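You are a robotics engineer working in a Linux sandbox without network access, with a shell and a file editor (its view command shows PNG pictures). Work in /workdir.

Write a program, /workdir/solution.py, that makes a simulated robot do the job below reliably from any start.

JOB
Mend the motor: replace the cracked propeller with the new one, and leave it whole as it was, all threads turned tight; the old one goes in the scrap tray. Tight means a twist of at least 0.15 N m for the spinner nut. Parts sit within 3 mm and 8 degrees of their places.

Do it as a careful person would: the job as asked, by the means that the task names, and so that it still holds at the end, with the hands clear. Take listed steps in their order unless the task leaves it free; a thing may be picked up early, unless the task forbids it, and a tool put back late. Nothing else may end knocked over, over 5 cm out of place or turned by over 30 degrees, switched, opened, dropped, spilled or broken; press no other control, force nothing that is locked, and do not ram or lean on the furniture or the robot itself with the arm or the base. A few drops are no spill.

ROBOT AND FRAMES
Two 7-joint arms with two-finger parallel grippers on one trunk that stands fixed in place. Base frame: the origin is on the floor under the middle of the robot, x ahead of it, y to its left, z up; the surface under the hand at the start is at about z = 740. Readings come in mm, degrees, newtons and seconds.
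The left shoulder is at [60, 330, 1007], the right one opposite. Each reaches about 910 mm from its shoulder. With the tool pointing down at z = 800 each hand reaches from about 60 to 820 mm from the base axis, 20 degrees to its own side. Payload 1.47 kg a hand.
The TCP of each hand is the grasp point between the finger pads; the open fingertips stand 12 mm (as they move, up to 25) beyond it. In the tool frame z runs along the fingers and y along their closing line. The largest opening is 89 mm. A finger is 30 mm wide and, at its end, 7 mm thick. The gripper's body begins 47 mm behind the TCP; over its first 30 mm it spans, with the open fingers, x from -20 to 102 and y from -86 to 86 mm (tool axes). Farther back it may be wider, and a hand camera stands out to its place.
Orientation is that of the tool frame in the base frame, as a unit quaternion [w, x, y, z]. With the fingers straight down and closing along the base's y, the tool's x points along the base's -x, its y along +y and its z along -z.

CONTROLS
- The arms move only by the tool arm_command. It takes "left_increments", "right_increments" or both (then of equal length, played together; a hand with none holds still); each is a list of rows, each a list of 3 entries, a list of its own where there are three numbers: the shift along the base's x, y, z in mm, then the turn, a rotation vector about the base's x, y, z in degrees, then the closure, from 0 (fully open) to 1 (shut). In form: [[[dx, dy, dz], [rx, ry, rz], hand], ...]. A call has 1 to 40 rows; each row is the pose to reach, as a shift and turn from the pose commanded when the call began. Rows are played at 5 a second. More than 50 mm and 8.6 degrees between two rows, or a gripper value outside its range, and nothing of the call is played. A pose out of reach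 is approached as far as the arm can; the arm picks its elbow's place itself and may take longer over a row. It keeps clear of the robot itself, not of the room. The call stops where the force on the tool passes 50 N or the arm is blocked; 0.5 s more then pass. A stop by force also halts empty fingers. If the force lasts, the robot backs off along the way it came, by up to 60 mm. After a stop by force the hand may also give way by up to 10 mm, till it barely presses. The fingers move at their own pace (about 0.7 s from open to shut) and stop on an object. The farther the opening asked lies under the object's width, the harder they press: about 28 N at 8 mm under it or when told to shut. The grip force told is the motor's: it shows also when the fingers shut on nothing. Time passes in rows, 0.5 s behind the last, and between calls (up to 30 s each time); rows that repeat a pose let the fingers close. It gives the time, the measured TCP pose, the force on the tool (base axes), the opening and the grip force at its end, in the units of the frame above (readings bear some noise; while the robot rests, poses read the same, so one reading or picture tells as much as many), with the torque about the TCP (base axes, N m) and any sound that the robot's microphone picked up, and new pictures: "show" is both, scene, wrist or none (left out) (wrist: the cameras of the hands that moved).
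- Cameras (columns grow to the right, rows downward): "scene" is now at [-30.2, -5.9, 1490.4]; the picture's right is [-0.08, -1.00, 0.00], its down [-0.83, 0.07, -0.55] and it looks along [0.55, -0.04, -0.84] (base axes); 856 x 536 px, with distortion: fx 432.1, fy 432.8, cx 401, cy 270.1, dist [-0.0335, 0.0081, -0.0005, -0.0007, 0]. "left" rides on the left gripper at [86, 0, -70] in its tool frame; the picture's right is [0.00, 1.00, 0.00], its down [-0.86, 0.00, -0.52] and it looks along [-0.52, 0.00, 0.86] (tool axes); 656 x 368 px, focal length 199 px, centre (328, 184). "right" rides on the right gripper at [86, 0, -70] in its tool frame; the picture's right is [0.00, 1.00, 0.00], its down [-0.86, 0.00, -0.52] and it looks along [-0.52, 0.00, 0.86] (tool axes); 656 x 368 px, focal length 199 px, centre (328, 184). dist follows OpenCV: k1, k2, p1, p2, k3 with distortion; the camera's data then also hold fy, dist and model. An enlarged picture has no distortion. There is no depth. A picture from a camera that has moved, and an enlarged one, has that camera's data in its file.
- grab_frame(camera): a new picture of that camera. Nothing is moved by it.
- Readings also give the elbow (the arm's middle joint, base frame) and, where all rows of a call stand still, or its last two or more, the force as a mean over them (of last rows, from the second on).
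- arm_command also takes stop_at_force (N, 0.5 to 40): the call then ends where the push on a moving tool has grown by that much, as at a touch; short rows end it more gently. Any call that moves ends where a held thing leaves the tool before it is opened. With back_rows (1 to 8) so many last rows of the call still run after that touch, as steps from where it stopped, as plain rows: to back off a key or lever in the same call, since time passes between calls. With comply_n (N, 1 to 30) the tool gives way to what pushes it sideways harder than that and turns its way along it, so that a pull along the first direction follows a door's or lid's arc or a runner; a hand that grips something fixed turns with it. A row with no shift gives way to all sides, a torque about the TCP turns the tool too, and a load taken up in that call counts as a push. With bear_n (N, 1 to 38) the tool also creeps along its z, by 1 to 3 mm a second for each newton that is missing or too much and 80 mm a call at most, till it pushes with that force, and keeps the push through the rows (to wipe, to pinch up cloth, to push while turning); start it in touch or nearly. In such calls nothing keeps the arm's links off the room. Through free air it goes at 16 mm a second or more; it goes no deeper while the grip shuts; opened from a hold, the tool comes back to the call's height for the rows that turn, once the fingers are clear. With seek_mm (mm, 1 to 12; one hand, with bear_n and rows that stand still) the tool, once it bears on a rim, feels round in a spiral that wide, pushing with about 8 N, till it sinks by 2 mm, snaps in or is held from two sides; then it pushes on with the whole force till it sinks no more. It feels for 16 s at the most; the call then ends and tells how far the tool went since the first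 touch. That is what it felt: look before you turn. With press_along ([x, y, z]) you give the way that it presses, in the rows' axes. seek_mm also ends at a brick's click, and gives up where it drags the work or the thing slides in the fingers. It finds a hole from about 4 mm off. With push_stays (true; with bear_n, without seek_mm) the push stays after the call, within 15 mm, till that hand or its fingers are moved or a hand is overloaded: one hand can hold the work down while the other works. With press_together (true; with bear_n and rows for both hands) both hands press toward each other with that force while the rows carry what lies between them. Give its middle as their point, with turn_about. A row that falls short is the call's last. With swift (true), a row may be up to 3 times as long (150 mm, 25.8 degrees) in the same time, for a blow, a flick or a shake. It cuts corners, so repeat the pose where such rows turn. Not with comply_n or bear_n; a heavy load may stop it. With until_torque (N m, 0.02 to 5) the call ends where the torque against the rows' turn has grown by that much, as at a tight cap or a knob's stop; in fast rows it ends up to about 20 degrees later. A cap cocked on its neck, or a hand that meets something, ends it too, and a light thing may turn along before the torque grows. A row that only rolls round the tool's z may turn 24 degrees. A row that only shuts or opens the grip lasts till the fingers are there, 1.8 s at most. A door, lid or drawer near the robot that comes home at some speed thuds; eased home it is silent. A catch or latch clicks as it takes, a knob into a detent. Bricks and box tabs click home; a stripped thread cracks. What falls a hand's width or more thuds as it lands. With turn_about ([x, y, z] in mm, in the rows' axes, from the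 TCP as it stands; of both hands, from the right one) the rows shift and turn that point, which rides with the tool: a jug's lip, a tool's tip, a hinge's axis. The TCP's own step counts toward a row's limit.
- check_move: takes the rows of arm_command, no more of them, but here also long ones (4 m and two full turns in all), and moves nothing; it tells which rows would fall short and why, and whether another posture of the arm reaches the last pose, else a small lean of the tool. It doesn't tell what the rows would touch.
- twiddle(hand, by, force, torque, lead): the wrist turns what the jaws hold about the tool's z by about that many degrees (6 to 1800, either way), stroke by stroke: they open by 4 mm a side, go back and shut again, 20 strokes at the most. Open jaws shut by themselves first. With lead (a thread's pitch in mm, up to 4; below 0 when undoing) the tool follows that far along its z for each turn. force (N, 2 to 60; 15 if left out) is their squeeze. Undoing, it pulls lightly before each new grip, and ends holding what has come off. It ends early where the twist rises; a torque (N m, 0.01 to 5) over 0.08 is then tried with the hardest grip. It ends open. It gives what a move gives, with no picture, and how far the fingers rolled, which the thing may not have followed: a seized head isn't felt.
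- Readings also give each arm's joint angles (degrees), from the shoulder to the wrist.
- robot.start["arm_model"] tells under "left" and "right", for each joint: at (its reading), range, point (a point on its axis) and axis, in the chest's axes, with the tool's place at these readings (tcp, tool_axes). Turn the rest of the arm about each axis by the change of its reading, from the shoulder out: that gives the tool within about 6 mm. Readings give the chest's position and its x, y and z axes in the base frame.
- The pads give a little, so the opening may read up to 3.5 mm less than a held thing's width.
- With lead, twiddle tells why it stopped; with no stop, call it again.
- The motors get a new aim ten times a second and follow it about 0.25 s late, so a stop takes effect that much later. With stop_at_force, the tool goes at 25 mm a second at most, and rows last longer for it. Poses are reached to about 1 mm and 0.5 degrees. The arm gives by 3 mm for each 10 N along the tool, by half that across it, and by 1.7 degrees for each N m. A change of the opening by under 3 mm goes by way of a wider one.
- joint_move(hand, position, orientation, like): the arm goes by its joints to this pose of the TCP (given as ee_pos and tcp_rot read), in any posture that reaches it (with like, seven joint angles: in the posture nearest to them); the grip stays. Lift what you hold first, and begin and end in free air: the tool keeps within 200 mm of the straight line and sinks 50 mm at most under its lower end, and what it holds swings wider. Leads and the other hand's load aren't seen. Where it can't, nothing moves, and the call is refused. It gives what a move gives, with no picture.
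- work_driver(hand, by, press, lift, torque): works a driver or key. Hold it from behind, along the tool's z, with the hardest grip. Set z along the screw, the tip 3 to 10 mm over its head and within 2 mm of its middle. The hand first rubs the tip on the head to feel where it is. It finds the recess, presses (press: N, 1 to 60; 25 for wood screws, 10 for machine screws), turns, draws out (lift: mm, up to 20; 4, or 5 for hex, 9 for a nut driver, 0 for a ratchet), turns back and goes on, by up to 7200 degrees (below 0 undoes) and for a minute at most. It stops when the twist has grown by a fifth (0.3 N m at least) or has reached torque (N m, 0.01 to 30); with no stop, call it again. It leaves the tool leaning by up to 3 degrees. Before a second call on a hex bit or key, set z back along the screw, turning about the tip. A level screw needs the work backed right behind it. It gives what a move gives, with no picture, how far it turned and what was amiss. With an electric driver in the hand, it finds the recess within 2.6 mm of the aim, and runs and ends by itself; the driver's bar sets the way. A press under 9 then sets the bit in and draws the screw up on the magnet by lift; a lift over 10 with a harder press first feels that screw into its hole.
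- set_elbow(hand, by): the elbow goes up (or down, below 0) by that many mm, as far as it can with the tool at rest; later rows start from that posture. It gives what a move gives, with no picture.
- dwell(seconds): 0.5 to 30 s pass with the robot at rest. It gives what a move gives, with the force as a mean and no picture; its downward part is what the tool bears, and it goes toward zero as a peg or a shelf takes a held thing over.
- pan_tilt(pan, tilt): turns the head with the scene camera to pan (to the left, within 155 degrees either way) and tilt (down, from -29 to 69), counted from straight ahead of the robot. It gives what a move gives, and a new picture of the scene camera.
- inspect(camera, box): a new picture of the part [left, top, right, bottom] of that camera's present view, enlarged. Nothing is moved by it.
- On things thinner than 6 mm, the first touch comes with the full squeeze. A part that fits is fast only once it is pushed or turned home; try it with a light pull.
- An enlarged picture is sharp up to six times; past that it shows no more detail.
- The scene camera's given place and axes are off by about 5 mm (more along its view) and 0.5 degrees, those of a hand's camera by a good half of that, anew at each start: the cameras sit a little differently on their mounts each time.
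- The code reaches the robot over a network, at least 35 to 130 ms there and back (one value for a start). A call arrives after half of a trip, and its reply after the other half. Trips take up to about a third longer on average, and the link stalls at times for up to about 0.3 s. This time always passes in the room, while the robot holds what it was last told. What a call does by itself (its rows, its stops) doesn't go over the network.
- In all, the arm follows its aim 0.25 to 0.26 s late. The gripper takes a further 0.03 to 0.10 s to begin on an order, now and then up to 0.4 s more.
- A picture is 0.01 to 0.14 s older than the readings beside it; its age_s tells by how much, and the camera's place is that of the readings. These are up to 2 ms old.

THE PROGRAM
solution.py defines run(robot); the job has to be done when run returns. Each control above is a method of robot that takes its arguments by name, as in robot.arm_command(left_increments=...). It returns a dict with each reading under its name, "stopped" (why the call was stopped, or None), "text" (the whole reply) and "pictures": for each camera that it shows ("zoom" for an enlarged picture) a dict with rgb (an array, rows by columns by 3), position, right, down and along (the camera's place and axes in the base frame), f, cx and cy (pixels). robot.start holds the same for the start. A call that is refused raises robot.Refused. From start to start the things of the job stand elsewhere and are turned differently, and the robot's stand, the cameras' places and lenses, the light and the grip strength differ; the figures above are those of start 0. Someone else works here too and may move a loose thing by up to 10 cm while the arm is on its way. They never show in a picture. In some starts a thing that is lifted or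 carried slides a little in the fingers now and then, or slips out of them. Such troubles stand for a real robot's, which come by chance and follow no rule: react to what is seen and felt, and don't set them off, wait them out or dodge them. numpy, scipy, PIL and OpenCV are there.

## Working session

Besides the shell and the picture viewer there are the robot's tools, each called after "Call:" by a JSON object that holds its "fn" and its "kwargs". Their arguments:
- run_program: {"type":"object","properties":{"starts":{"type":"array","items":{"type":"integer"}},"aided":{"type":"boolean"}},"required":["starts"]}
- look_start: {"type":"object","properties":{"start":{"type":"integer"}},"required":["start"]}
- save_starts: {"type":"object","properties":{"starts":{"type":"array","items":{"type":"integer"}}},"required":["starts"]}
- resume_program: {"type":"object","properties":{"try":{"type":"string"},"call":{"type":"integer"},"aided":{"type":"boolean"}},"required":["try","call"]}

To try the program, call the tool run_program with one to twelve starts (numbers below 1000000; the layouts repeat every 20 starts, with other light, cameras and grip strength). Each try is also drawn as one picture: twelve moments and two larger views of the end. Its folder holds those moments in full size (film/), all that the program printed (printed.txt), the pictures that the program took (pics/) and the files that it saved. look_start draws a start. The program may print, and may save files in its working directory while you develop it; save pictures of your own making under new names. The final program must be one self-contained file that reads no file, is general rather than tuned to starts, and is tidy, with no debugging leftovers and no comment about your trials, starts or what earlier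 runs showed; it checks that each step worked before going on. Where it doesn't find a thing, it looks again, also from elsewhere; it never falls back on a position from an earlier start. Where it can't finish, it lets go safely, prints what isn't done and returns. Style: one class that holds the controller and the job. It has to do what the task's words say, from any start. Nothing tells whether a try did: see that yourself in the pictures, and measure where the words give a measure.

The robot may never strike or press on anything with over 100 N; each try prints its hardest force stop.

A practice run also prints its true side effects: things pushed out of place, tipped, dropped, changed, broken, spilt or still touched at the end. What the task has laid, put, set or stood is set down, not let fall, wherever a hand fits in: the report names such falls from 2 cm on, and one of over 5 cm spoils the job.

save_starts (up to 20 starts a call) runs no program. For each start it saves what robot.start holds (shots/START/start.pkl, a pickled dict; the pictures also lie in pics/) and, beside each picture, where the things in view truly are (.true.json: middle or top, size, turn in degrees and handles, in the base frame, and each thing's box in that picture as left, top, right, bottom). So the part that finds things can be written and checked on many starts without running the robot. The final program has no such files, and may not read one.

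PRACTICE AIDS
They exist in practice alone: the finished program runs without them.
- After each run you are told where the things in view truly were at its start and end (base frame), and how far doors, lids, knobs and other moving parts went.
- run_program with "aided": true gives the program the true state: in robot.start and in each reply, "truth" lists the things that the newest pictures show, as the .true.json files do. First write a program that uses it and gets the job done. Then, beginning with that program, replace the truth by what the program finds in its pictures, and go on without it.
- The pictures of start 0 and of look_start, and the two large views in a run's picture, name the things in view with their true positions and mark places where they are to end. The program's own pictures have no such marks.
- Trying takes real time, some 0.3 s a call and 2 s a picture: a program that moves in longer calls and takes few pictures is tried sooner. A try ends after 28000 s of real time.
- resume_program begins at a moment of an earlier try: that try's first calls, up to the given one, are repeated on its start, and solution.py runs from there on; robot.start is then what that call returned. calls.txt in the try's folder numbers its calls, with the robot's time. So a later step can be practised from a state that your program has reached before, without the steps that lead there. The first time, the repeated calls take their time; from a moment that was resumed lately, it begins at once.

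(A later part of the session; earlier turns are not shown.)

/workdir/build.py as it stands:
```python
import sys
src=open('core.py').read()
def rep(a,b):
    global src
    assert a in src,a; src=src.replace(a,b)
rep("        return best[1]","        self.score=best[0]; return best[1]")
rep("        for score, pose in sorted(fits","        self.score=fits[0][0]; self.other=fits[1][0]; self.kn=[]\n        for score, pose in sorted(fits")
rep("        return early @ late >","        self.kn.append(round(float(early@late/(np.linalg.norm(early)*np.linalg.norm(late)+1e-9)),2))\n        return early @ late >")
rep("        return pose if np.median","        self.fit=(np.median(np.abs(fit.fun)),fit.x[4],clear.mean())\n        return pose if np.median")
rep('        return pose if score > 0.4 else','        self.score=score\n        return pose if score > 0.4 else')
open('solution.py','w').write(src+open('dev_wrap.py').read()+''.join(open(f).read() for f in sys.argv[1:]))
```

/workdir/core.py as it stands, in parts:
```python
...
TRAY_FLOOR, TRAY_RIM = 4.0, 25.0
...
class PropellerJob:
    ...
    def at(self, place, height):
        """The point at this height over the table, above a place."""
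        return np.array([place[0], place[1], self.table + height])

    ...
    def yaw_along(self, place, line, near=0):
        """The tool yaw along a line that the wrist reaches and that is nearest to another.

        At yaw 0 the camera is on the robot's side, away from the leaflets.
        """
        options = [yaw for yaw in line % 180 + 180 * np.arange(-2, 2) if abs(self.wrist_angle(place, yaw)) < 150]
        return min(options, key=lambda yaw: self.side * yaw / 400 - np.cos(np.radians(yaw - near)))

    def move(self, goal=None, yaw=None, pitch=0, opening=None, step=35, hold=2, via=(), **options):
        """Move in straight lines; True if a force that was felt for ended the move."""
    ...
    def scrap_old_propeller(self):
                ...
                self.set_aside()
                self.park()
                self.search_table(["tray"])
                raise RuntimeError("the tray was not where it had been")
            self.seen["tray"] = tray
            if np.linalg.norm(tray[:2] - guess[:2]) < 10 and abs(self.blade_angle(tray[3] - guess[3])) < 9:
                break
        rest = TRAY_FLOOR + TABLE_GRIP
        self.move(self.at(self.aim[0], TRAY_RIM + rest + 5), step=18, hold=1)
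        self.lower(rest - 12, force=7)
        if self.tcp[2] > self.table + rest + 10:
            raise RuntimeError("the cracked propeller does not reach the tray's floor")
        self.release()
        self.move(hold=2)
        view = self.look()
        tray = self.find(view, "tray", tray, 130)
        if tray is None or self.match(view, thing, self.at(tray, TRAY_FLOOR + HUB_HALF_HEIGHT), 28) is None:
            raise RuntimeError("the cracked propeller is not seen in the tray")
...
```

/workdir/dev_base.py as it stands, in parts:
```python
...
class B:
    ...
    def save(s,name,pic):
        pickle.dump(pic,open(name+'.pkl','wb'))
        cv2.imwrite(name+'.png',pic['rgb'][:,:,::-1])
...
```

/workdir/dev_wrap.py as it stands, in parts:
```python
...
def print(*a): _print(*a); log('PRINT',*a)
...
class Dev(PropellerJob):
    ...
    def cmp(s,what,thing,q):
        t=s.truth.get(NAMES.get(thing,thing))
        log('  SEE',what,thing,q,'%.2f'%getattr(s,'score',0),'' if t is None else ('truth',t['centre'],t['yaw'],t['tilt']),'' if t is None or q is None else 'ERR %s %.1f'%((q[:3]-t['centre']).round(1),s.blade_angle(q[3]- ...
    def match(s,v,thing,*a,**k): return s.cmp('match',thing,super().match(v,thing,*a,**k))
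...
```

Call:
{"fn": "run_program", "kwargs": {"starts": [1000,1001,1002,1003,1004,1005,1006,1007,1008,1009]}}

```text
start 1000: the program ran to its end; ended at 576 s after 165 calls; force stops 0; side effects: none; picture: runs/036_start1000/film.png
truly, at the start (base frame, mm): new propeller middle [425.0, 166.0, 746.0], turned 122.0 degrees; spinner nut middle [465.0, -20.0, 822.0], turned -90.0 degrees; cracked propeller middle [465.0, -20.0, 800.0], turned -90.0 degrees; scrap top [435.0, -195.0, 744.0], turned -90.0 degrees; scrap tray middle [435.0, -195.0, 752.0], turned -90.0 degrees; plywood rib middle [480.0, -359.0, 763.0], turned -90.0 degrees; gear cover middle [520.0, 335.0, 751.0], turned -90.0 degrees; plywood rib middle [480.0, -385.0, 763.0], turned -90.0 degrees; servo wheel middle [435.0, 350.0, 745.0], turned -90.0 degrees; end rib middle [480.0, -411.0, 763.0], turned -90.0 degrees; plywood rib middle [480.0, -437.0, 763.0], turned -90.0 degrees; plywood rib middle [480.0, -463.0, 763.0], turned -90.0 degrees; plywood rib middle [480.0, -489.0, 763.0], turned -90.0 degrees; leaflet middle [771.0, -78.0, 873.0], turned -102.0 degrees; end rib middle [480.0, -515.0, 763.0], turned -90.0 degrees
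truly, at the end (base frame, mm): new propeller middle [464.0, -20.0, 800.0], turned 90.0 degrees; spinner nut middle [465.0, -20.0, 822.0], turned -110.0 degrees; cracked propeller middle [437.0, -192.0, 750.0], turned -175.0 degrees; scrap top [435.0, -195.0, 744.0], turned -90.0 degrees; plywood rib middle [480.0, -541.0, 763.0], turned -90.0 degrees; end rib middle [480.0, -515.0, 763.0], turned -90.0 degrees; plywood rib middle [480.0, -489.0, 763.0], turned -90.0 degrees; plywood rib middle [480.0, -463.0, 763.0], turned -90.0 degrees; plywood rib middle [480.0, -437.0, 763.0], turned -90.0 degrees; end rib middle [480.0, -411.0, 763.0], turned -90.0 degrees; plywood rib middle [480.0, -385.0, 763.0], turned -90.0 degrees; plywood rib middle [480.0, -359.0, 763.0], turned -90.0 degrees; servo wheel middle [435.0, 350.0, 745.0], turned -90.0 degrees
The motor is mended.

start 1001: the program ran to its end; ended at 566 s after 155 calls; force stops 0; side effects: none; picture: runs/036_start1001/film.png
truly, at the start (base frame, mm): new propeller middle [476.0, 55.0, 746.0], turned 24.0 degrees; spinner nut middle [465.0, -70.0, 822.0], turned -90.0 degrees; cracked propeller middle [465.0, -70.0, 800.0], turned -90.0 degrees; scrap top [435.0, -245.0, 744.0], turned -90.0 degrees; plywood rib middle [480.0, -409.0, 763.0], turned -90.0 degrees; plywood rib middle [480.0, -435.0, 763.0], turned -90.0 degrees; end rib middle [480.0, -461.0, 763.0], turned -90.0 degrees; plywood rib middle [480.0, -487.0, 763.0], turned -90.0 degrees; scrap tray middle [435.0, -245.0, 752.0], turned -90.0 degrees; plywood rib middle [480.0, -513.0, 763.0], turned -90.0 degrees; plywood rib middle [480.0, -539.0, 763.0], turned -90.0 degrees; end rib middle [480.0, -565.0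, 763.0], turned -90.0 degrees; leaflet middle [730.0, -180.0, 873.0], turned -76.0 degrees; plywood rib middle [480.0, -591.0, 763.0], turned -90.0 degrees; servo wheel middle [435.0, 300.0, 745.0], turned -90.0 degrees; gear cover middle [520.0, 285.0, 751.0], turned -90.0 degrees
truly, at the end (base frame, mm): new propeller middle [465.0, -70.0, 800.0], turned 89.0 degrees; spinner nut middle [465.0, -70.0, 822.0], turned -109.0 degrees; cracked propeller middle [435.0, -241.0, 750.0], turned -177.0 degrees; scrap top [435.0, -245.0, 744.0], turned -90.0 degrees; plywood rib middle [480.0, -591.0, 763.0], turned -90.0 degrees; end rib middle [480.0, -565.0, 763.0], turned -90.0 degrees; plywood rib middle [480.0, -539.0, 763.0], turned -90.0 degrees; plywood rib middle [480.0, -513.0, 763.0], turned -90.0 degrees; plywood rib middle [480.0, -487.0, 763.0], turned -90.0 degrees; end rib middle [480.0, -461.0, 763.0], turned -90.0 degrees; plywood rib middle [480.0, -435.0, 763.0], turned -90.0 degrees; plywood rib middle [480.0, -409.0, 763.0], turned -90.0 degrees
The motor is mended.

start 1002: the program ran to its end; ended at 565 s after 148 calls; force stops 0; side effects: none; picture: runs/036_start1002/film.png
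truly, at the start (base frame, mm): new propeller middle [495.0, 245.0, 746.0], turned 21.0 degrees; spinner nut middle [465.0, 80.0, 822.0], turned -90.0 degrees; cracked propeller middle [465.0, 80.0, 800.0], turned -90.0 degrees; scrap top [435.0, -95.0, 744.0], turned -90.0 degrees; gear cover middle [520.0, 435.0, 751.0], turned -90.0 degrees; scrap tray middle [435.0, -95.0, 752.0], turned -90.0 degrees; servo wheel middle [435.0, 450.0, 745.0], turned -90.0 degrees; plywood rib middle [480.0, -259.0, 763.0], turned -90.0 degrees; plywood rib middle [480.0, -285.0, 763.0], turned -90.0 degrees; leaflet middle [714.0, 570.0, 873.0], turned -90.0 degrees; end rib middle [480.0, -311.0, 763.0], turned -90.0 degrees; plywood rib middle [480.0, -337.0, 763.0], turned -90.0 degrees; plywood rib middle [480.0, -363.0, 763.0], turned -90.0 degrees; plywood rib middle [480.0, -389.0, 763.0], turned -90.0 degrees; end rib middle [480.0, -415.0, 763.0], turned -90.0 degrees; leaflet middle [764.0, 20.0, 873.0], turned -104.0 degrees
truly, at the end (base frame, mm): new propeller middle [464.0, 80.0, 800.0], turned 90.0 degrees; spinner nut middle [465.0, 80.0, 822.0], turned -90.0 degrees; cracked propeller middle [436.0, -93.0, 750.0], turned 178.0 degrees; scrap top [435.0, -95.0, 744.0], turned -90.0 degrees; plywood rib middle [480.0, -441.0, 763.0], turned -90.0 degrees; servo wheel middle [435.0, 450.0, 745.0], turned -90.0 degrees; end rib middle [480.0, -415.0, 763.0], turned -90.0 degrees; plywood rib middle [480.0, -389.0, 763.0], turned -90.0 degrees; gear cover middle [520.0, 435.0, 751.0], turned -90.0 degrees; plywood rib middle [480.0, -363.0, 763.0], turned -90.0 degrees; plywood rib middle [480.0, -337.0, 763.0], turned -90.0 degrees
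The motor is mended.

start 1003: the program ran to its end; ended at 645 s after 195 calls; force stops 0; side effects: none; picture: runs/036_start1003/film.png
truly, at the start (base frame, mm): new propeller middle [636.0, 132.0, 746.0], turned -94.0 degrees; spinner nut middle [515.0, -20.0, 822.0], turned -90.0 degrees; cracked propeller middle [515.0, -20.0, 800.0], turned -90.0 degrees; scrap top [485.0, -195.0, 744.0], turned -90.0 degrees; scrap tray middle [485.0, -195.0, 752.0], turned -90.0 degrees; plywood rib middle [530.0, -359.0, 763.0], turned -90.0 degrees; plywood rib middle [530.0, -385.0, 763.0], turned -90.0 degrees; end rib middle [530.0, -411.0, 763.0], turned -90.0 degrees; plywood rib middle [530.0, -437.0, 763.0], turned -90.0 degrees; plywood rib middle [530.0, -463.0, 763.0], turned -90.0 degrees; plywood rib middle [530.0, -489.0, 763.0], turned -90.0 degrees; servo wheel middle [485.0, 350.0, 745.0], turned -90.0 degrees; end rib middle [530.0, -515.0, 763.0], turned -90.0 degrees; gear cover middle [570.0, 335.0, 751.0], turned -90.0 degrees; leaflet middle [805.0, -131.0, 873.0], turned -88.0 degrees
truly, at the end (base frame, mm): new propeller middle [515.0, -20.0, 800.0], turned -90.0 degrees; spinner nut middle [515.0, -20.0, 822.0], turned -91.0 degrees; cracked propeller middle [483.0, -192.0, 750.0], turned -178.0 degrees; scrap top [485.0, -195.0, 744.0], turned -90.0 degrees; plywood rib middle [530.0, -541.0, 763.0], turned -90.0 degrees; end rib middle [530.0, -515.0, 763.0], turned -90.0 degrees; plywood rib middle [530.0, -489.0, 763.0], turned -90.0 degrees; plywood rib middle [530.0, -463.0, 763.0], turned -90.0 degrees; plywood rib middle [530.0, -437.0, 763.0], turned -90.0 degrees; end rib middle [530.0, -411.0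, 763.0], turned -90.0 degrees; plywood rib middle [530.0, -385.0, 763.0], turned -90.0 degrees
The motor is mended.

start 1004: the program ran to its end; ended at 598 s after 172 calls; force stops 0; side effects: none; picture: runs/036_start1004/film.png
truly, at the start (base frame, mm): new propeller middle [538.0, 166.0, 746.0], turned 159.0 degrees; spinner nut middle [515.0, -70.0, 822.0], turned -90.0 degrees; cracked propeller middle [515.0, -70.0, 800.0], turned -90.0 degrees; scrap top [485.0, -245.0, 744.0], turned -90.0 degrees; servo wheel middle [485.0, 300.0, 745.0], turned -90.0 degrees; gear cover middle [570.0, 285.0, 751.0], turned -90.0 degrees; scrap tray middle [485.0, -245.0, 752.0], turned -90.0 degrees; plywood rib middle [530.0, -409.0, 763.0], turned -90.0 degrees; plywood rib middle [530.0, -435.0, 763.0], turned -90.0 degrees; end rib middle [530.0, -461.0, 763.0], turned -90.0 degrees; leaflet middle [750.0, -131.0, 873.0], turned -98.0 degrees; plywood rib middle [530.0, -487.0, 763.0], turned -90.0 degrees; plywood rib middle [530.0, -513.0, 763.0], turned -90.0 degrees
truly, at the end (base frame, mm): new propeller middle [515.0, -69.0, 800.0], turned 89.0 degrees; spinner nut middle [515.0, -70.0, 822.0], turned -49.0 degrees; cracked propeller middle [481.0, -241.0, 750.0], turned -178.0 degrees; scrap top [485.0, -245.0, 744.0], turned -90.0 degrees; plywood rib middle [530.0, -591.0, 763.0], turned -90.0 degrees; end rib middle [530.0, -565.0, 763.0], turned -90.0 degrees; plywood rib middle [530.0, -539.0, 763.0], turned -90.0 degrees; plywood rib middle [530.0, -513.0, 763.0], turned -90.0 degrees; plywood rib middle [530.0, -487.0, 763.0], turned -90.0 degrees; end rib middle [530.0, -461.0, 763.0], turned -90.0 degrees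; plywood rib middle [530.0, -435.0, 763.0], turned -90.0 degrees; plywood rib middle [530.0, -409.0, 763.0], turned -90.0 degrees
The motor is mended.

start 1005: the program ran to its end; ended at 561 s after 150 calls; force stops 0; side effects: none; picture: runs/036_start1005/film.png
truly, at the start (base frame, mm): new propeller middle [368.0, 100.0, 746.0], turned 1.0 degrees; spinner nut middle [465.0, -20.0, 822.0], turned -90.0 degrees; cracked propeller middle [465.0, -20.0, 800.0], turned -90.0 degrees; scrap top [435.0, -195.0, 744.0], turned -90.0 degrees; scrap tray middle [435.0, -195.0, 752.0], turned -90.0 degrees; plywood rib middle [480.0, -359.0, 763.0], turned -90.0 degrees; plywood rib middle [480.0, -385.0, 763.0], turned -90.0 degrees; end rib middle [480.0, -411.0, 763.0], turned -90.0 degrees; plywood rib middle [480.0, -437.0, 763.0], turned -90.0 degrees; plywood rib middle [480.0, -463.0, 763.0], turned -90.0 degrees; plywood rib middle [480.0, -489.0, 763.0], turned -90.0 degrees; leaflet middle [744.0, -52.0, 873.0], turned -106.0 degrees; end rib middle [480.0, -515.0, 763.0], turned -90.0 degrees; servo wheel middle [435.0, 350.0, 745.0], turned -90.0 degrees; gear cover middle [520.0, 335.0, 751.0], turned -90.0 degrees; plywood rib middle [480.0, -541.0, 763.0], turned -90.0 degrees
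truly, at the end (base frame, mm): new propeller middle [464.0, -20.0, 800.0], turned -91.0 degrees; spinner nut middle [465.0, -20.0, 822.0], turned 70.0 degrees; cracked propeller middle [436.0, -194.0, 750.0], turned -174.0 degrees; scrap top [435.0, -195.0, 744.0], turned -90.0 degrees; plywood rib middle [480.0, -541.0, 763.0], turned -90.0 degrees; end rib middle [480.0, -515.0, 763.0], turned -90.0 degrees; plywood rib middle [480.0, -489.0, 763.0], turned -90.0 degrees; plywood rib middle [480.0, -463.0, 763.0], turned -90.0 degrees; plywood rib middle [480.0, -437.0, 763.0], turned -90.0 degrees; end rib middle [480.0, -411.0, 763.0], turned -90.0 degrees; plywood rib middle [480.0, -385.0, 763.0], turned -90.0 degrees; plywood rib middle [480.0, -359.0, 763.0], turned -90.0 degrees; servo wheel middle [435.0, 350.0, 745.0], turned -90.0 degrees
The motor is mended.

start 1006: the program ran to its end; ended at 549 s after 150 calls; force stops 0; side effects: none; picture: runs/036_start1006/film.png
truly, at the start (base frame, mm): new propeller middle [565.0, 208.0, 746.0], turned 146.0 degrees; spinner nut middle [515.0, 30.0, 822.0], turned -90.0 degrees; cracked propeller middle [515.0, 30.0, 800.0], turned -90.0 degrees; scrap top [485.0, -145.0, 744.0], turned -90.0 degrees; scrap tray middle [485.0, -145.0, 752.0], turned -90.0 degrees; servo wheel middle [485.0, 400.0, 745.0], turned -90.0 degrees; gear cover middle [570.0, 385.0, 751.0], turned -90.0 degrees; plywood rib middle [530.0, -309.0, 763.0], turned -90.0 degrees; plywood rib middle [530.0, -335.0, 763.0], turned -90.0 degrees; end rib middle [530.0, -361.0, 763.0], turned -90.0 degrees; plywood rib middle [530.0, -387.0, 763.0], turned -90.0 degrees; plywood rib middle [530.0, -413.0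, 763.0], turned -90.0 degrees
truly, at the end (base frame, mm): new propeller middle [516.0, 30.0, 800.0], turned 89.0 degrees; spinner nut middle [515.0, 30.0, 822.0], turned -137.0 degrees; cracked propeller middle [489.0, -144.0, 750.0], turned 178.0 degrees; scrap top [485.0, -145.0, 744.0], turned -90.0 degrees; plywood rib middle [530.0, -491.0, 763.0], turned -90.0 degrees; end rib middle [530.0, -465.0, 763.0], turned -90.0 degrees; plywood rib middle [530.0, -439.0, 763.0], turned -90.0 degrees; plywood rib middle [530.0, -413.0, 763.0], turned -90.0 degrees; servo wheel middle [485.0, 400.0, 745.0], turned -90.0 degrees; plywood rib middle [530.0, -387.0, 763.0], turned -90.0 degrees
The motor is mended.

start 1007: the program ran to its end; ended at 655 s after 208 calls; force stops 0; side effects: none; picture: runs/036_start1007/film.png
truly, at the start (base frame, mm): new propeller middle [483.0, -37.0, 746.0], turned -86.0 degrees; spinner nut middle [415.0, -20.0, 822.0], turned -90.0 degrees; cracked propeller middle [415.0, -20.0, 800.0], turned -90.0 degrees; scrap top [385.0, -195.0, 744.0], turned -90.0 degrees; plywood rib middle [430.0, -359.0, 763.0], turned -90.0 degrees; scrap tray middle [385.0, -195.0, 752.0], turned -90.0 degrees; plywood rib middle [430.0, -385.0, 763.0], turned -90.0 degrees; end rib middle [430.0, -411.0, 763.0], turned -90.0 degrees; plywood rib middle [430.0, -437.0, 763.0], turned -90.0 degrees; leaflet middle [623.0, -69.0, 873.0], turned -91.0 degrees; plywood rib middle [430.0, -463.0, 763.0], turned -90.0 degrees; plywood rib middle [430.0, -489.0, 763.0], turned -90.0 degrees; end rib middle [430.0, -515.0, 763.0], turned -90.0 degrees; gear cover middle [470.0, 335.0, 751.0], turned -90.0 degrees; servo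 wheel middle [385.0, 350.0, 745.0], turned -90.0 degrees; plywood rib middle [430.0, -541.0, 763.0], turned -90.0 degrees
truly, at the end (base frame, mm): new propeller middle [415.0, -20.0, 800.0], turned -94.0 degrees; spinner nut middle [415.0, -20.0, 822.0], turned 46.0 degrees; cracked propeller middle [389.0, -188.0, 750.0], turned -174.0 degrees; scrap top [385.0, -195.0, 744.0], turned -90.0 degrees; plywood rib middle [430.0, -541.0, 763.0], turned -90.0 degrees; end rib middle [430.0, -515.0, 763.0], turned -90.0 degrees; plywood rib middle [430.0, -489.0, 763.0], turned -90.0 degrees; plywood rib middle [430.0, -463.0, 763.0], turned -90.0 degrees; plywood rib middle [430.0, -437.0, 763.0], turned -90.0 degrees; end rib middle [430.0, -411.0, 763.0], turned -90.0 degrees; plywood rib middle [430.0, -385.0, 763.0], turned -90.0 degrees; plywood rib middle [430.0, -359.0, 763.0], turned -90.0 degrees; servo wheel middle [385.0, 350.0, 745.0], turned -90.0 degrees; leaflet middle [664.0, 470.0, 873.0], turned -90.0 degrees
Setback: the nut slipped out of the fingers
The motor is mended.

start 1008: the program ran to its end; ended at 543 s after 149 calls; force stops 0; side effects: none; picture: runs/036_start1008/film.png
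truly, at the start (base frame, mm): new propeller middle [561.0, 36.0, 746.0], turned 53.0 degrees; spinner nut middle [465.0, 30.0, 822.0], turned -90.0 degrees; cracked propeller middle [465.0, 30.0, 800.0], turned -90.0 degrees; scrap top [435.0, -145.0, 744.0], turned -90.0 degrees; scrap tray middle [435.0, -145.0, 752.0], turned -90.0 degrees; plywood rib middle [480.0, -309.0, 763.0], turned -90.0 degrees; plywood rib middle [480.0, -335.0, 763.0], turned -90.0 degrees; end rib middle [480.0, -361.0, 763.0], turned -90.0 degrees; plywood rib middle [480.0, -387.0, 763.0], turned -90.0 degrees; plywood rib middle [480.0, -413.0, 763.0], turned -90.0 degrees; plywood rib middle [480.0, -439.0, 763.0], turned -90.0 degrees; leaflet middle [740.0, -13.0, 873.0], turned -91.0 degrees; end rib middle [480.0, -465.0, 763.0], turned -90.0 degrees; servo wheel middle [435.0, 400.0, 745.0], turned -90.0 degrees; plywood rib middle [480.0, -491.0, 763.0], turned -90.0 degrees; gear cover middle [520.0, 385.0, 751.0], turned -90.0 degrees
truly, at the end (base frame, mm): new propeller middle [465.0, 30.0, 800.0], turned 90.0 degrees; spinner nut middle [465.0, 30.0, 822.0], turned -93.0 degrees; cracked propeller middle [441.0, -143.0, 750.0], turned 178.0 degrees; scrap top [435.0, -145.0, 744.0], turned -90.0 degrees; plywood rib middle [480.0, -491.0, 763.0], turned -90.0 degrees; end rib middle [480.0, -465.0, 763.0], turned -90.0 degrees; plywood rib middle [480.0, -439.0, 763.0], turned -90.0 degrees; plywood rib middle [480.0, -413.0, 763.0], turned -90.0 degrees; servo wheel middle [435.0, 400.0, 745.0], turned -90.0 degrees; plywood rib middle [480.0, -387.0, 763.0], turned -90.0 degrees; end rib middle [480.0, -361.0, 763.0], turned -90.0 degrees; plywood rib middle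 [480.0, -335.0, 763.0], turned -90.0 degrees; gear cover middle [520.0, 385.0, 751.0], turned -90.0 degrees
The motor is mended.

start 1009: the program ran to its end; ended at 555 s after 155 calls; force stops 0; side effects: none; picture: runs/036_start1009/film.png
truly, at the start (base frame, mm): new propeller middle [418.0, -149.0, 746.0], turned 139.0 degrees; spinner nut middle [515.0, -120.0, 822.0], turned -90.0 degrees; cracked propeller middle [515.0, -120.0, 800.0], turned -90.0 degrees; scrap top [485.0, -295.0, 744.0], turned -90.0 degrees; plywood rib middle [530.0, -459.0, 763.0], turned -90.0 degrees; plywood rib middle [530.0, -485.0, 763.0], turned -90.0 degrees; end rib middle [530.0, -511.0, 763.0], turned -90.0 degrees; scrap tray middle [485.0, -295.0, 752.0], turned -90.0 degrees; plywood rib middle [530.0, -537.0, 763.0], turned -90.0 degrees; plywood rib middle [530.0, -563.0, 763.0], turned -90.0 degrees; plywood rib middle [530.0, -589.0, 763.0], turned -90.0 degrees; end rib middle [530.0, -615.0, 763.0], turned -90.0 degrees; plywood rib middle [530.0, -641.0, 763.0], turned -90.0 degrees; servo wheel middle [485.0, 250.0, 745.0], turned -90.0 degrees; gear cover middle [570.0, 235.0, 751.0], turned -90.0 degrees
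truly, at the end (base frame, mm): new propeller middle [515.0, -120.0, 800.0], turned 90.0 degrees; spinner nut middle [515.0, -120.0, 822.0], turned -110.0 degrees; cracked propeller middle [484.0, -293.0, 750.0], turned -178.0 degrees; scrap top [485.0, -295.0, 744.0], turned -90.0 degrees; plywood rib middle [530.0, -589.0, 763.0], turned -90.0 degrees; plywood rib middle [530.0, -563.0, 763.0], turned -90.0 degrees; end rib middle [530.0, -615.0, 763.0], turned -90.0 degrees; plywood rib middle [530.0, -537.0, 763.0], turned -90.0 degrees; plywood rib middle [530.0, -641.0, 763.0], turned -90.0 degrees; end rib middle [530.0, -511.0, 763.0], turned -90.0 degrees; plywood rib middle [530.0, -485.0, 763.0], turned -90.0 degrees; plywood rib middle [530.0, -459.0, 763.0], turned -90.0 degrees
The motor is mended.
```

View /workdir/runs/036_start1007/film.png

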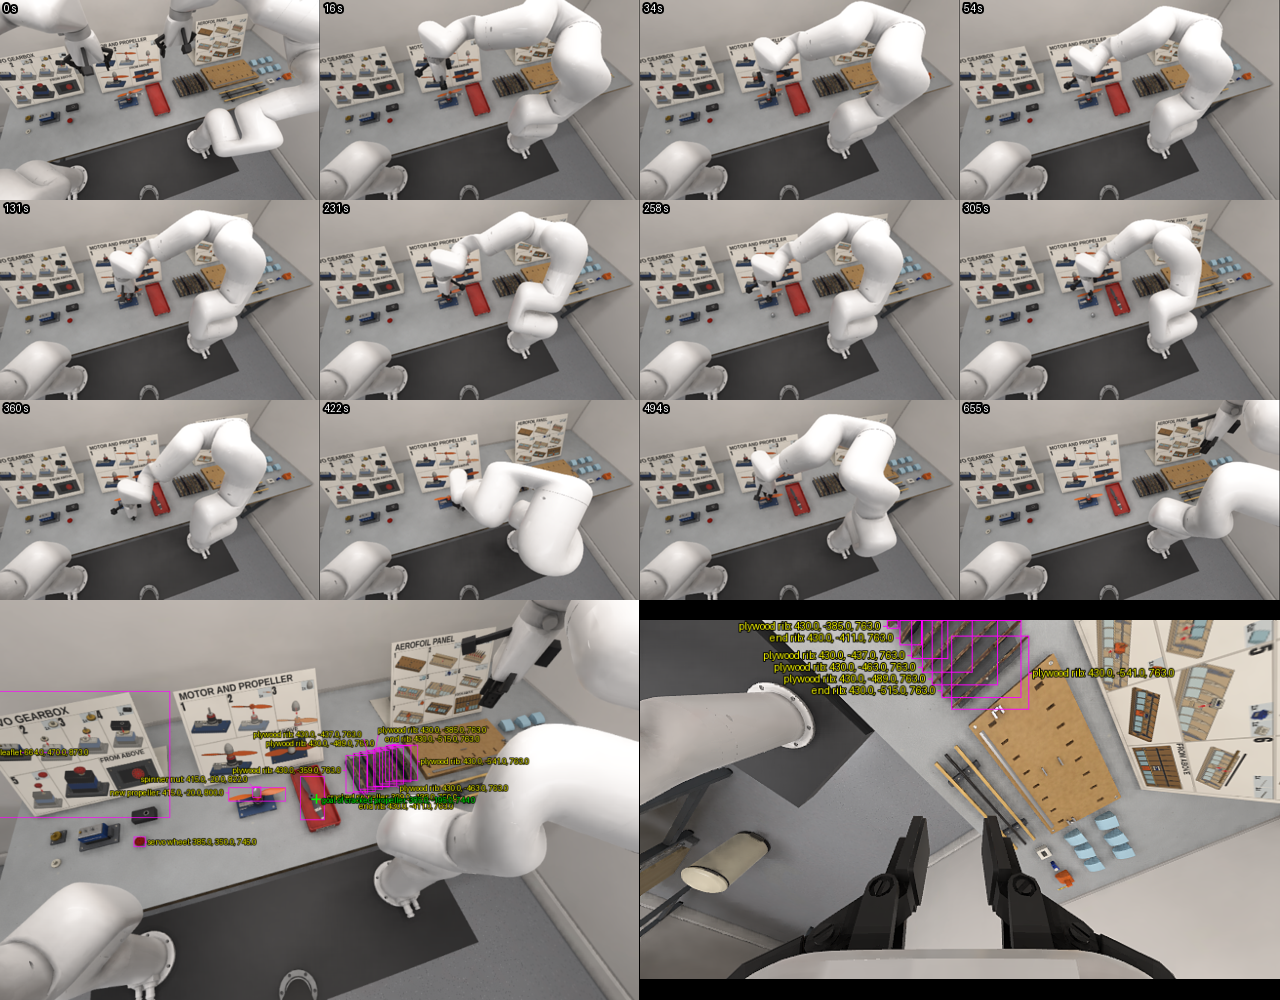

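```bash
cd /workdir; ls runs/036_start1007 runs/036_start1007/film; grep -n twiddle runs/036_start100*/calls.txt | cut -c1-260 | head -60
```

```text
runs/036_start1007:
calls.txt
film
film.png
pics
printed.txt
solution.py

runs/036_start1007/film:
00_0s.png
01_16s.png
02_34s.png
03_54s.png
04_131s.png
05_231s.png
06_258s.png
07_305s.png
08_360s.png
09_422s.png
10_494s.png
11_655s.png
runs/036_start1000/calls.txt:37:37 135.7 s twiddle
runs/036_start1000/calls.txt:43:43 209.6 s twiddle
runs/036_start1000/calls.txt:46:46 238.7 s twiddle
runs/036_start1000/calls.txt:147:147 474.1 s twiddle
runs/036_start1000/calls.txt:150:150 551.0 s twiddle
runs/036_start1001/calls.txt:35:35 133.4 s twiddle
runs/036_start1001/calls.txt:40:40 206.9 s twiddle
runs/036_start1001/calls.txt:47:47 240.1 s twiddle
runs/036_start1001/calls.txt:141:141 468.4 s twiddle
runs/036_start1001/calls.txt:144:144 544.5 s twiddle
runs/036_start1002/calls.txt:34:34 131.7 s twiddle
runs/036_start1002/calls.txt:41:41 206.9 s twiddle
runs/036_start1002/calls.txt:44:44 236.5 s twiddle
runs/036_start1002/calls.txt:135:135 473.2 s twiddle
runs/036_start1002/calls.txt:138:138 549.3 s twiddle
runs/036_start1003/calls.txt:38:38 134.4 s twiddle
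runs/036_start1003/calls.txt:41:41 205.6 s twiddle
runs/036_start1003/calls.txt:46:46 237.7 s twiddle
runs/036_start1003/calls.txt:180:180 548.4 s twiddle
runs/036_start1003/calls.txt:183:183 625.0 s twiddle
runs/036_start1004/calls.txt:37:37 132.7 s twiddle
runs/036_start1004/calls.txt:44:44 207.7 s twiddle
runs/036_start1004/calls.txt:49:49 238.8 s twiddle
runs/036_start1004/calls.txt:155:155 499.8 s twiddle
runs/036_start1004/calls.txt:162:162 580.2 s twiddle
runs/036_start1005/calls.txt:34:34 130.1 s twiddle
runs/036_start1005/calls.txt:37:37 200.3 s twiddle
runs/036_start1005/calls.txt:44:44 246.7 s twiddle
runs/036_start1005/calls.txt:132:132 458.7 s twiddle
runs/036_start1005/calls.txt:139:139 539.7 s twiddle
runs/036_start1006/calls.txt:37:37 133.9 s twiddle
runs/036_start1006/calls.txt:44:44 209.1 s twiddle
runs/036_start1006/calls.txt:51:51 242.6 s twiddle
runs/036_start1006/calls.txt:136:136 453.6 s twiddle
runs/036_start1006/calls.txt:140:140 531.6 s twiddle
runs/036_start1007/calls.txt:37:37 130.6 s twiddle
runs/036_start1007/calls.txt:41:41 201.9 s twiddle
runs/036_start1007/calls.txt:44:44 231.1 s twiddle
runs/036_start1007/calls.txt:192:192 556.4 s twiddle
runs/036_start1007/calls.txt:196:196 634.2 s twiddle
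runs/036_start1008/calls.txt:34:34 128.4 s twiddle
runs/036_start1008/calls.txt:39:39 201.6 s twiddle
runs/036_start1008/calls.txt:43:43 232.0 s twiddle
runs/036_start1008/calls.txt:135:135 449.4 s twiddle
runs/036_start1008/calls.txt:139:139 526.5 s twiddle
runs/036_start1009/calls.txt:35:35 132.3 s twiddle
runs/036_start1009/calls.txt:39:39 203.6 s twiddle
runs/036_start1009/calls.txt:42:42 232.7 s twiddle
runs/036_start1009/calls.txt:138:138 453.5 s twiddle
runs/036_start1009/calls.txt:142:142 532.2 s twiddle
```

```bash
cd /workdir && grep -h "SEE match tray" runs/035_start2*/log.txt runs/029_start2*/log.txt | sed -E "s/ +/ /g; s/'truth', //" | cut -c1-140 | head -70; python3 - <<'E'
from PIL import Image
import glob
ims=[]
for d in sorted(glob.glob('runs/036_start*')):
    f=sorted(glob.glob(d+'/film/*.png'))[-1]
    im=Image.open(f); print(f,im.size)
    w,h=im.size
    ims.append(im.crop((int(w*.22),int(h*.25),int(w*.72),int(h*.75))).resize((512,320),Image.LANCZOS))
W=Image.new('RGB',(512*3,320*4))
for i,im in enumerate(ims): W.paste(im,(512*(i%3),320*(i//3)))
W.save('tmp/ends036.png')
E
```

```text
 SEE match tray [ 387.2 -187.6 765. 0. ] 0.97 ([385.0, -195.0, 752.0], -90.0, 0) ERR [ 2.2 7.4 13. ] -90.0
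 SEE match tray [ 384.18 -194.73 764.8 0. ] 0.60 ([385.0, -195.0, 752.0], -90.0, 0) ERR [-0.8 0.3 12.8] -90.0
 SEE match tray [ 385.68 -194.73 764.8 0. ] 0.75 ([385.0, -195.0, 752.0], -90.0, 0) ERR [ 0.7 0.3 12.8] -90.0
 SEE match tray [ 423.6 -145.6 765. 0. ] 0.98 ([435.0, -145.0, 752.0], -90.0, 0) ERR [-11.4 -0.6 13. ] -90.0
 SEE match tray [ 434.76 -144.39 764.8 0. ] 0.62 ([435.0, -145.0, 752.0], -90.0, 0) ERR [-0.2 0.6 12.8] -90.0
 SEE match tray [ 433.26 -145.89 764.8 0. ] 0.78 ([435.0, -145.0, 752.0], -90.0, 0) ERR [-1.7 -0.9 12.8] -90.0
 SEE match tray [ 476.8 -299.6 765. 0. ] 0.92 ([485.0, -295.0, 752.0], -90.0, 0) ERR [-8.2 -4.6 13. ] -90.0
 SEE match tray [ 483.13 -294.48 765. 0. ] 0.56 ([485.0, -295.0, 752.0], -90.0, 0) ERR [-1.9 0.5 13. ] -90.0
 SEE match tray [ 483.13 -294.48 765. 0. ] 0.75 ([485.0, -295.0, 752.0], -90.0, 0) ERR [-1.9 0.5 13. ] -90.0
 SEE match tray [ 390. -193.2 765. 0. ] 0.98 ([385.0, -195.0, 752.0], -90.0, 0) ERR [ 5. 1.8 13. ] -90.0
 SEE match tray [ 386.26 -193.87 764.8 0. ] 0.57 ([385.0, -195.0, 752.0], -90.0, 0) ERR [ 1.3 1.1 12.8] -90.0
 SEE match tray [ 387.76 -193.87 764.8 0. ] 0.74 ([385.0, -195.0, 752.0], -90.0, 0) ERR [ 2.8 1.1 12.8] -90.0
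 SEE match tray [476.8 -89.6 765. 0. ] 0.96 ([485.0, -95.0, 752.0], -90.0, 0) ERR [-8.2 5.4 13. ] -90.0
 SEE match tray [486.34 -94.99 764.9 0. ] 0.58 ([485.0, -95.0, 752.0], -90.0, 0) ERR [ 1.3 0. 12.9] -90.0
 SEE match tray [483.34 -94.99 764.9 0. ] 0.76 ([485.0, -95.0, 752.0], -90.0, 0) ERR [-1.7 0. 12.9] -90.0
 SEE match tray [ 384.4 -246.4 765. 0. ] 0.98 ([385.0, -245.0, 752.0], -90.0, 0) ERR [-0.6 -1.4 13. ] -90.0
 SEE match tray [ 382.57 -244.29 765.1 0. ] 0.53 ([385.0, -245.0, 752.0], -90.0, 0) ERR [-2.4 0.7 13.1] -90.0
 SEE match tray [ 384.07 -245.79 765.1 0. ] 0.74 ([385.0, -245.0, 752.0], -90.0, 0) ERR [-0.9 -0.8 13.1] -90.0
 SEE match tray [ 384.4 -246.4 765. 0. ] 0.94 ([385.0, -245.0, 752.0], -90.0, 0) ERR [-0.6 -1.4 13. ] -90.0
 SEE match tray [ 386.06 -243.12 764.8 0. ] 0.56 ([385.0, -245.0, 752.0], -90.0, 0) ERR [ 1.1 1.9 12.8] -90.0
 SEE match tray [ 387.56 -244.62 764.8 0. ] 0.75 ([385.0, -245.0, 752.0], -90.0, 0) ERR [ 2.6 0.4 12.8] -90.0
 SEE match tray [ 471.2 -252. 765. 0. ] 0.97 ([485.0, -245.0, 752.0], -90.0, 0) ERR [-13.8 -7. 13. ] -90.0
 SEE match tray [ 483.64 -244.52 764.9 0. ] 0.55 ([485.0, -245.0, 752.0], -90.0, 0) ERR [-1.4 0.5 12.9] -90.0
 SEE match tray [ 483.64 -244.52 764.9 0. ] 0.75 ([485.0, -245.0, 752.0], -90.0, 0) ERR [-1.4 0.5 12.9] -90.0
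 SEE match tray [ 387.2 -296.8 765. 0. ] 0.91 ([385.0, -295.0, 752.0], -90.0, 0) ERR [ 2.2 -1.8 13. ] -90.0
 SEE match tray [ 384.12 -295.65 764.8 0. ] 0.57 ([385.0, -295.0, 752.0], -90.0, 0) ERR [-0.9 -0.6 12.8] -90.0
 SEE match tray [ 387.12 -295.65 764.8 0. ] 0.74 ([385.0, -295.0, 752.0], -90.0, 0) ERR [ 2.1 -0.6 12.8] -90.0
 SEE match tray [308.8 22.4 765. 88. ] 0.85 ([323.0, 17.0, 752.0], 177.0, 0) ERR [-14.2 5.4 13. ] -89.0
 SEE match tray [323.34 18.11 764.9 88. ] 0.53 ([323.0, 17.0, 752.0], 177.0, 0) ERR [ 0.3 1.1 12.9] -89.0
 SEE match tray [323.34 18.11 764.9 88. ] 0.74 ([323.0, 17.0, 752.0], 177.0, 0) ERR [ 0.3 1.1 12.9] -89.0
 SEE match tray [ 437.6 -198.8 765. 0. ] 0.97 ([435.0, -195.0, 752.0], -90.0, 0) ERR [ 2.6 -3.8 13. ] -90.0
 SEE match tray [ 433.52 -194.1 764.9 0. ] 0.56 ([435.0, -195.0, 752.0], -90.0, 0) ERR [-1.5 0.9 12.9] -90.0
 SEE match tray [ 436.52 -195.6 764.9 0. ] 0.75 ([435.0, -195.0, 752.0], -90.0, 0) ERR [ 1.5 -0.6 12.9] -90.0
 SEE match tray [ 482.4 -142.8 765. 0. ] 0.96 ([485.0, -145.0, 752.0], -90.0, 0) ERR [-2.6 2.2 13. ] -90.0
 SEE match tray [ 486.49 -144.7 764.8 0. ] 0.61 ([485.0, -146.0, 752.0], -90.0, 0) ERR [ 1.5 1.3 12.8] -90.0
 SEE match tray [ 483.49 -144.7 764.8 0. ] 0.78 ([485.0, -146.0, 752.0], -90.0, 0) ERR [-1.5 1.3 12.8] -90.0
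 SEE match tray [ 392.8 -196. 765. 0. ] 0.96 ([385.0, -195.0, 752.0], -90.0, 0) ERR [ 7.8 -1. 13. ] -90.0
 SEE match tray [ 387.51 -195.94 764.8 0. ] 0.56 ([389.0, -196.0, 752.0], -90.0, 0) ERR [-1.5 0.1 12.8] -90.0
 SEE match tray [ 392.01 -195.94 764.8 0. ] 0.75 ([389.0, -196.0, 752.0], -90.0, 0) ERR [ 3. 0.1 12.8] -90.0
 SEE match tray [ 376. -235.2 765. 0. ] 0.98 ([385.0, -245.0, 752.0], -90.0, 0) ERR [-9. 9.8 13. ] -90.0
 SEE match tray [ 386.45 -243.98 764.9 0. ] 0.57 ([388.0, -244.0, 752.0], -90.0, 0) ERR [-1.5 0. 12.9] -90.0
 SEE match tray [ 389.45 -243.98 764.9 0. ] 0.76 ([388.0, -244.0, 752.0], -90.0, 0) ERR [ 1.5 0. 12.9] -90.0
 SEE match tray [317.2 22.4 765. 88. ] 0.87 ([323.0, 17.0, 752.0], 177.0, 0) ERR [-5.8 5.4 13. ] -89.0
 SEE match tray [323.41 17.95 765. 88. ] 0.53 ([323.0, 17.0, 752.0], 177.0, 0) ERR [ 0.4 1. 13. ] -89.0
 SEE match tray [323.41 17.95 765. 88. ] 0.73 ([323.0, 17.0, 752.0], 177.0, 0) ERR [ 0.4 1. 13. ] -89.0
 SEE match tray [ 471.2 -193.2 765. 0. ] 0.98 ([485.0, -195.0, 752.0], -90.0, 0) ERR [-13.8 1.8 13. ] -90.0
 SEE match tray [ 484.74 -193.34 765. 0. ] 0.59 ([485.0, -195.0, 752.0], -90.0, 0) ERR [-0.3 1.7 13. ] -90.0
 SEE match tray [ 487.74 -193.34 765. 0. ] 0.75 ([485.0, -195.0, 752.0], -90.0, 0) ERR [ 2.7 1.7 13. ] -90.0
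 SEE match tray [ 387.2 -193.2 765. 0. ] 0.98 ([385.0, -195.0, 752.0], -90.0, 0) ERR [ 2.2 1.8 13. ] -90.0
 SEE match tray [ 387.75 -194.62 765. 0. ] 0.56 ([385.0, -195.0, 752.0], -90.0, 0) ERR [ 2.8 0.4 13. ] -90.0
 SEE match tray [ 384.75 -194.62 765. 0. ] 0.75 ([385.0, -195.0, 752.0], -90.0, 0) ERR [-0.2 0.4 13. ] -90.0
 SEE match tray [ 518.8 -145.6 765. 0. ] 0.97 ([535.0, -145.0, 752.0], -90.0, 0) ERR [-16.2 -0.6 13. ] -90.0
 SEE match tray [ 533.04 -143.75 764.8 0. ] 0.53 ([535.0, -145.0, 752.0], -90.0, 0) ERR [-2. 1.2 12.8] -90.0
 SEE match tray [ 533.04 -145.25 764.8 0. ] 0.73 ([535.0, -145.0, 752.0], -90.0, 0) ERR [-2. -0.3 12.8] -90.0
 SEE match tray [ 423.6 -176.4 765. 0. ] 0.98 ([435.0, -195.0, 752.0], -90.0, 0) ERR [-11.4 18.6 13. ] -90.0
 SEE match tray [ 434.86 -195.23 764.8 0. ] 0.60 ([436.0, -196.0, 752.0], -90.0, 0) ERR [-1.1 0.8 12.8] -90.0
 SEE match tray [ 433.36 -195.23 764.8 0. ] 0.76 ([436.0, -196.0, 752.0], -90.0, 0) ERR [-2.6 0.8 12.8] -90.0
 SEE match tray [ 437.6 -240.8 765. 0. ] 0.97 ([435.0, -245.0, 752.0], -90.0, 0) ERR [ 2.6 4.2 13. ] -90.0
 SEE match tray [ 433.01 -244.04 764.8 0. ] 0.58 ([435.0, -245.0, 752.0], -90.0, 0) ERR [-2. 1. 12.8] -90.0
 SEE match tray [ 436.01 -245.54 764.8 0. ] 0.77 ([435.0, -245.0, 752.0], -90.0, 0) ERR [ 1. -0.5 12.8] -90.0
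runs/036_start1000/film/11_576s.png (640, 400)
runs/036_start1001/film/11_566s.png (640, 400)
runs/036_start1002/film/11_565s.png (640, 400)
runs/036_start1003/film/11_645s.png (640, 400)
runs/036_start1004/film/11_598s.png (640, 400)
runs/036_start1005/film/11_561s.png (640, 400)
runs/036_start1006/film/11_549s.png (640, 400)
runs/036_start1007/film/11_655s.png (640, 400)
runs/036_start1008/film/11_543s.png (640, 400)
runs/036_start1009/film/11_555s.png (640, 400)
```

View /workdir/tmp/ends036.png

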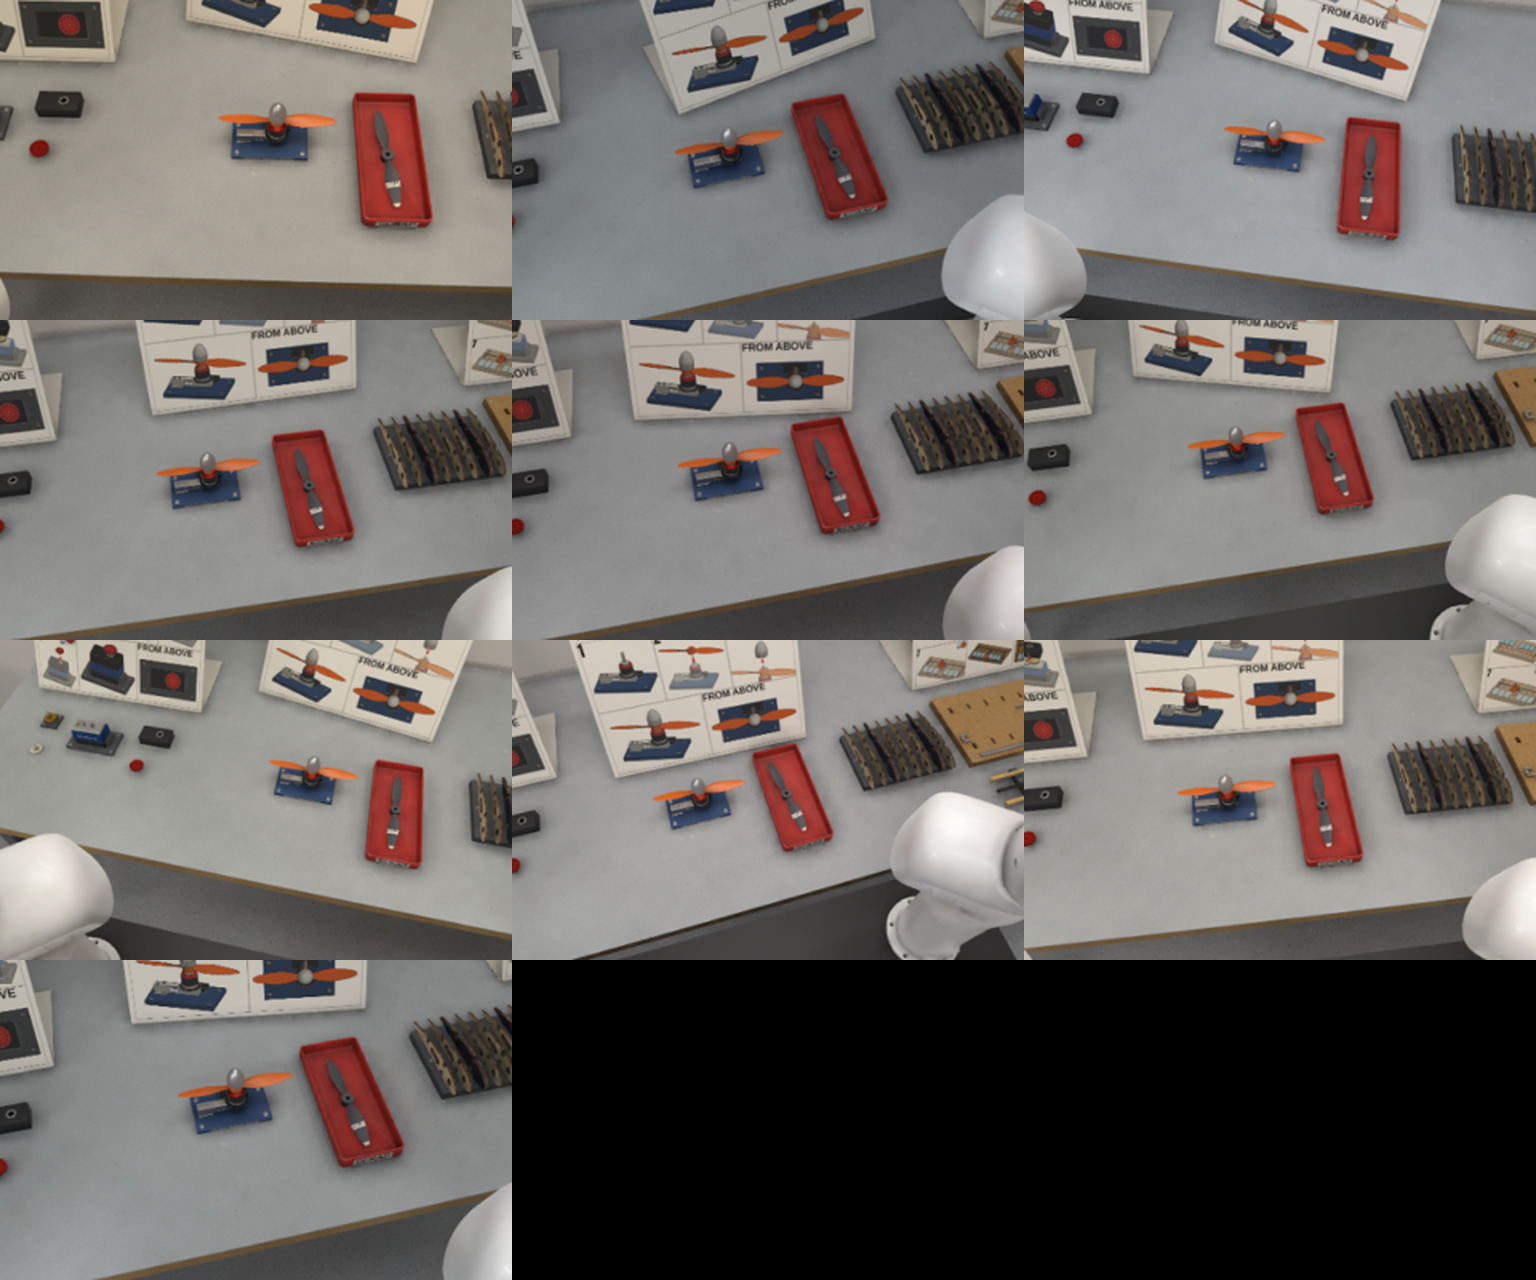

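```bash
cd /workdir && python3 - <<'E'
s=open('core.py').read()
old="""        self.move(self.at(self.aim[0], TRAY_RIM + rest + 5), step=18, hold=1)
"""
new="""        self.move(self.at(tray, TRAY_RIM + rest + 5), self.yaw_along(tray, tray[3], self.yaw), step=18, hold=1)
"""
assert old in s
s=s.replace(old,new)
open('core.py','w').write(s)
E
python3 build.py && df -h /workdir | tail -1 && du -sh runs
```

```text
/dev/vda        252G   12G   70G  15% /
9.5G	runs
```

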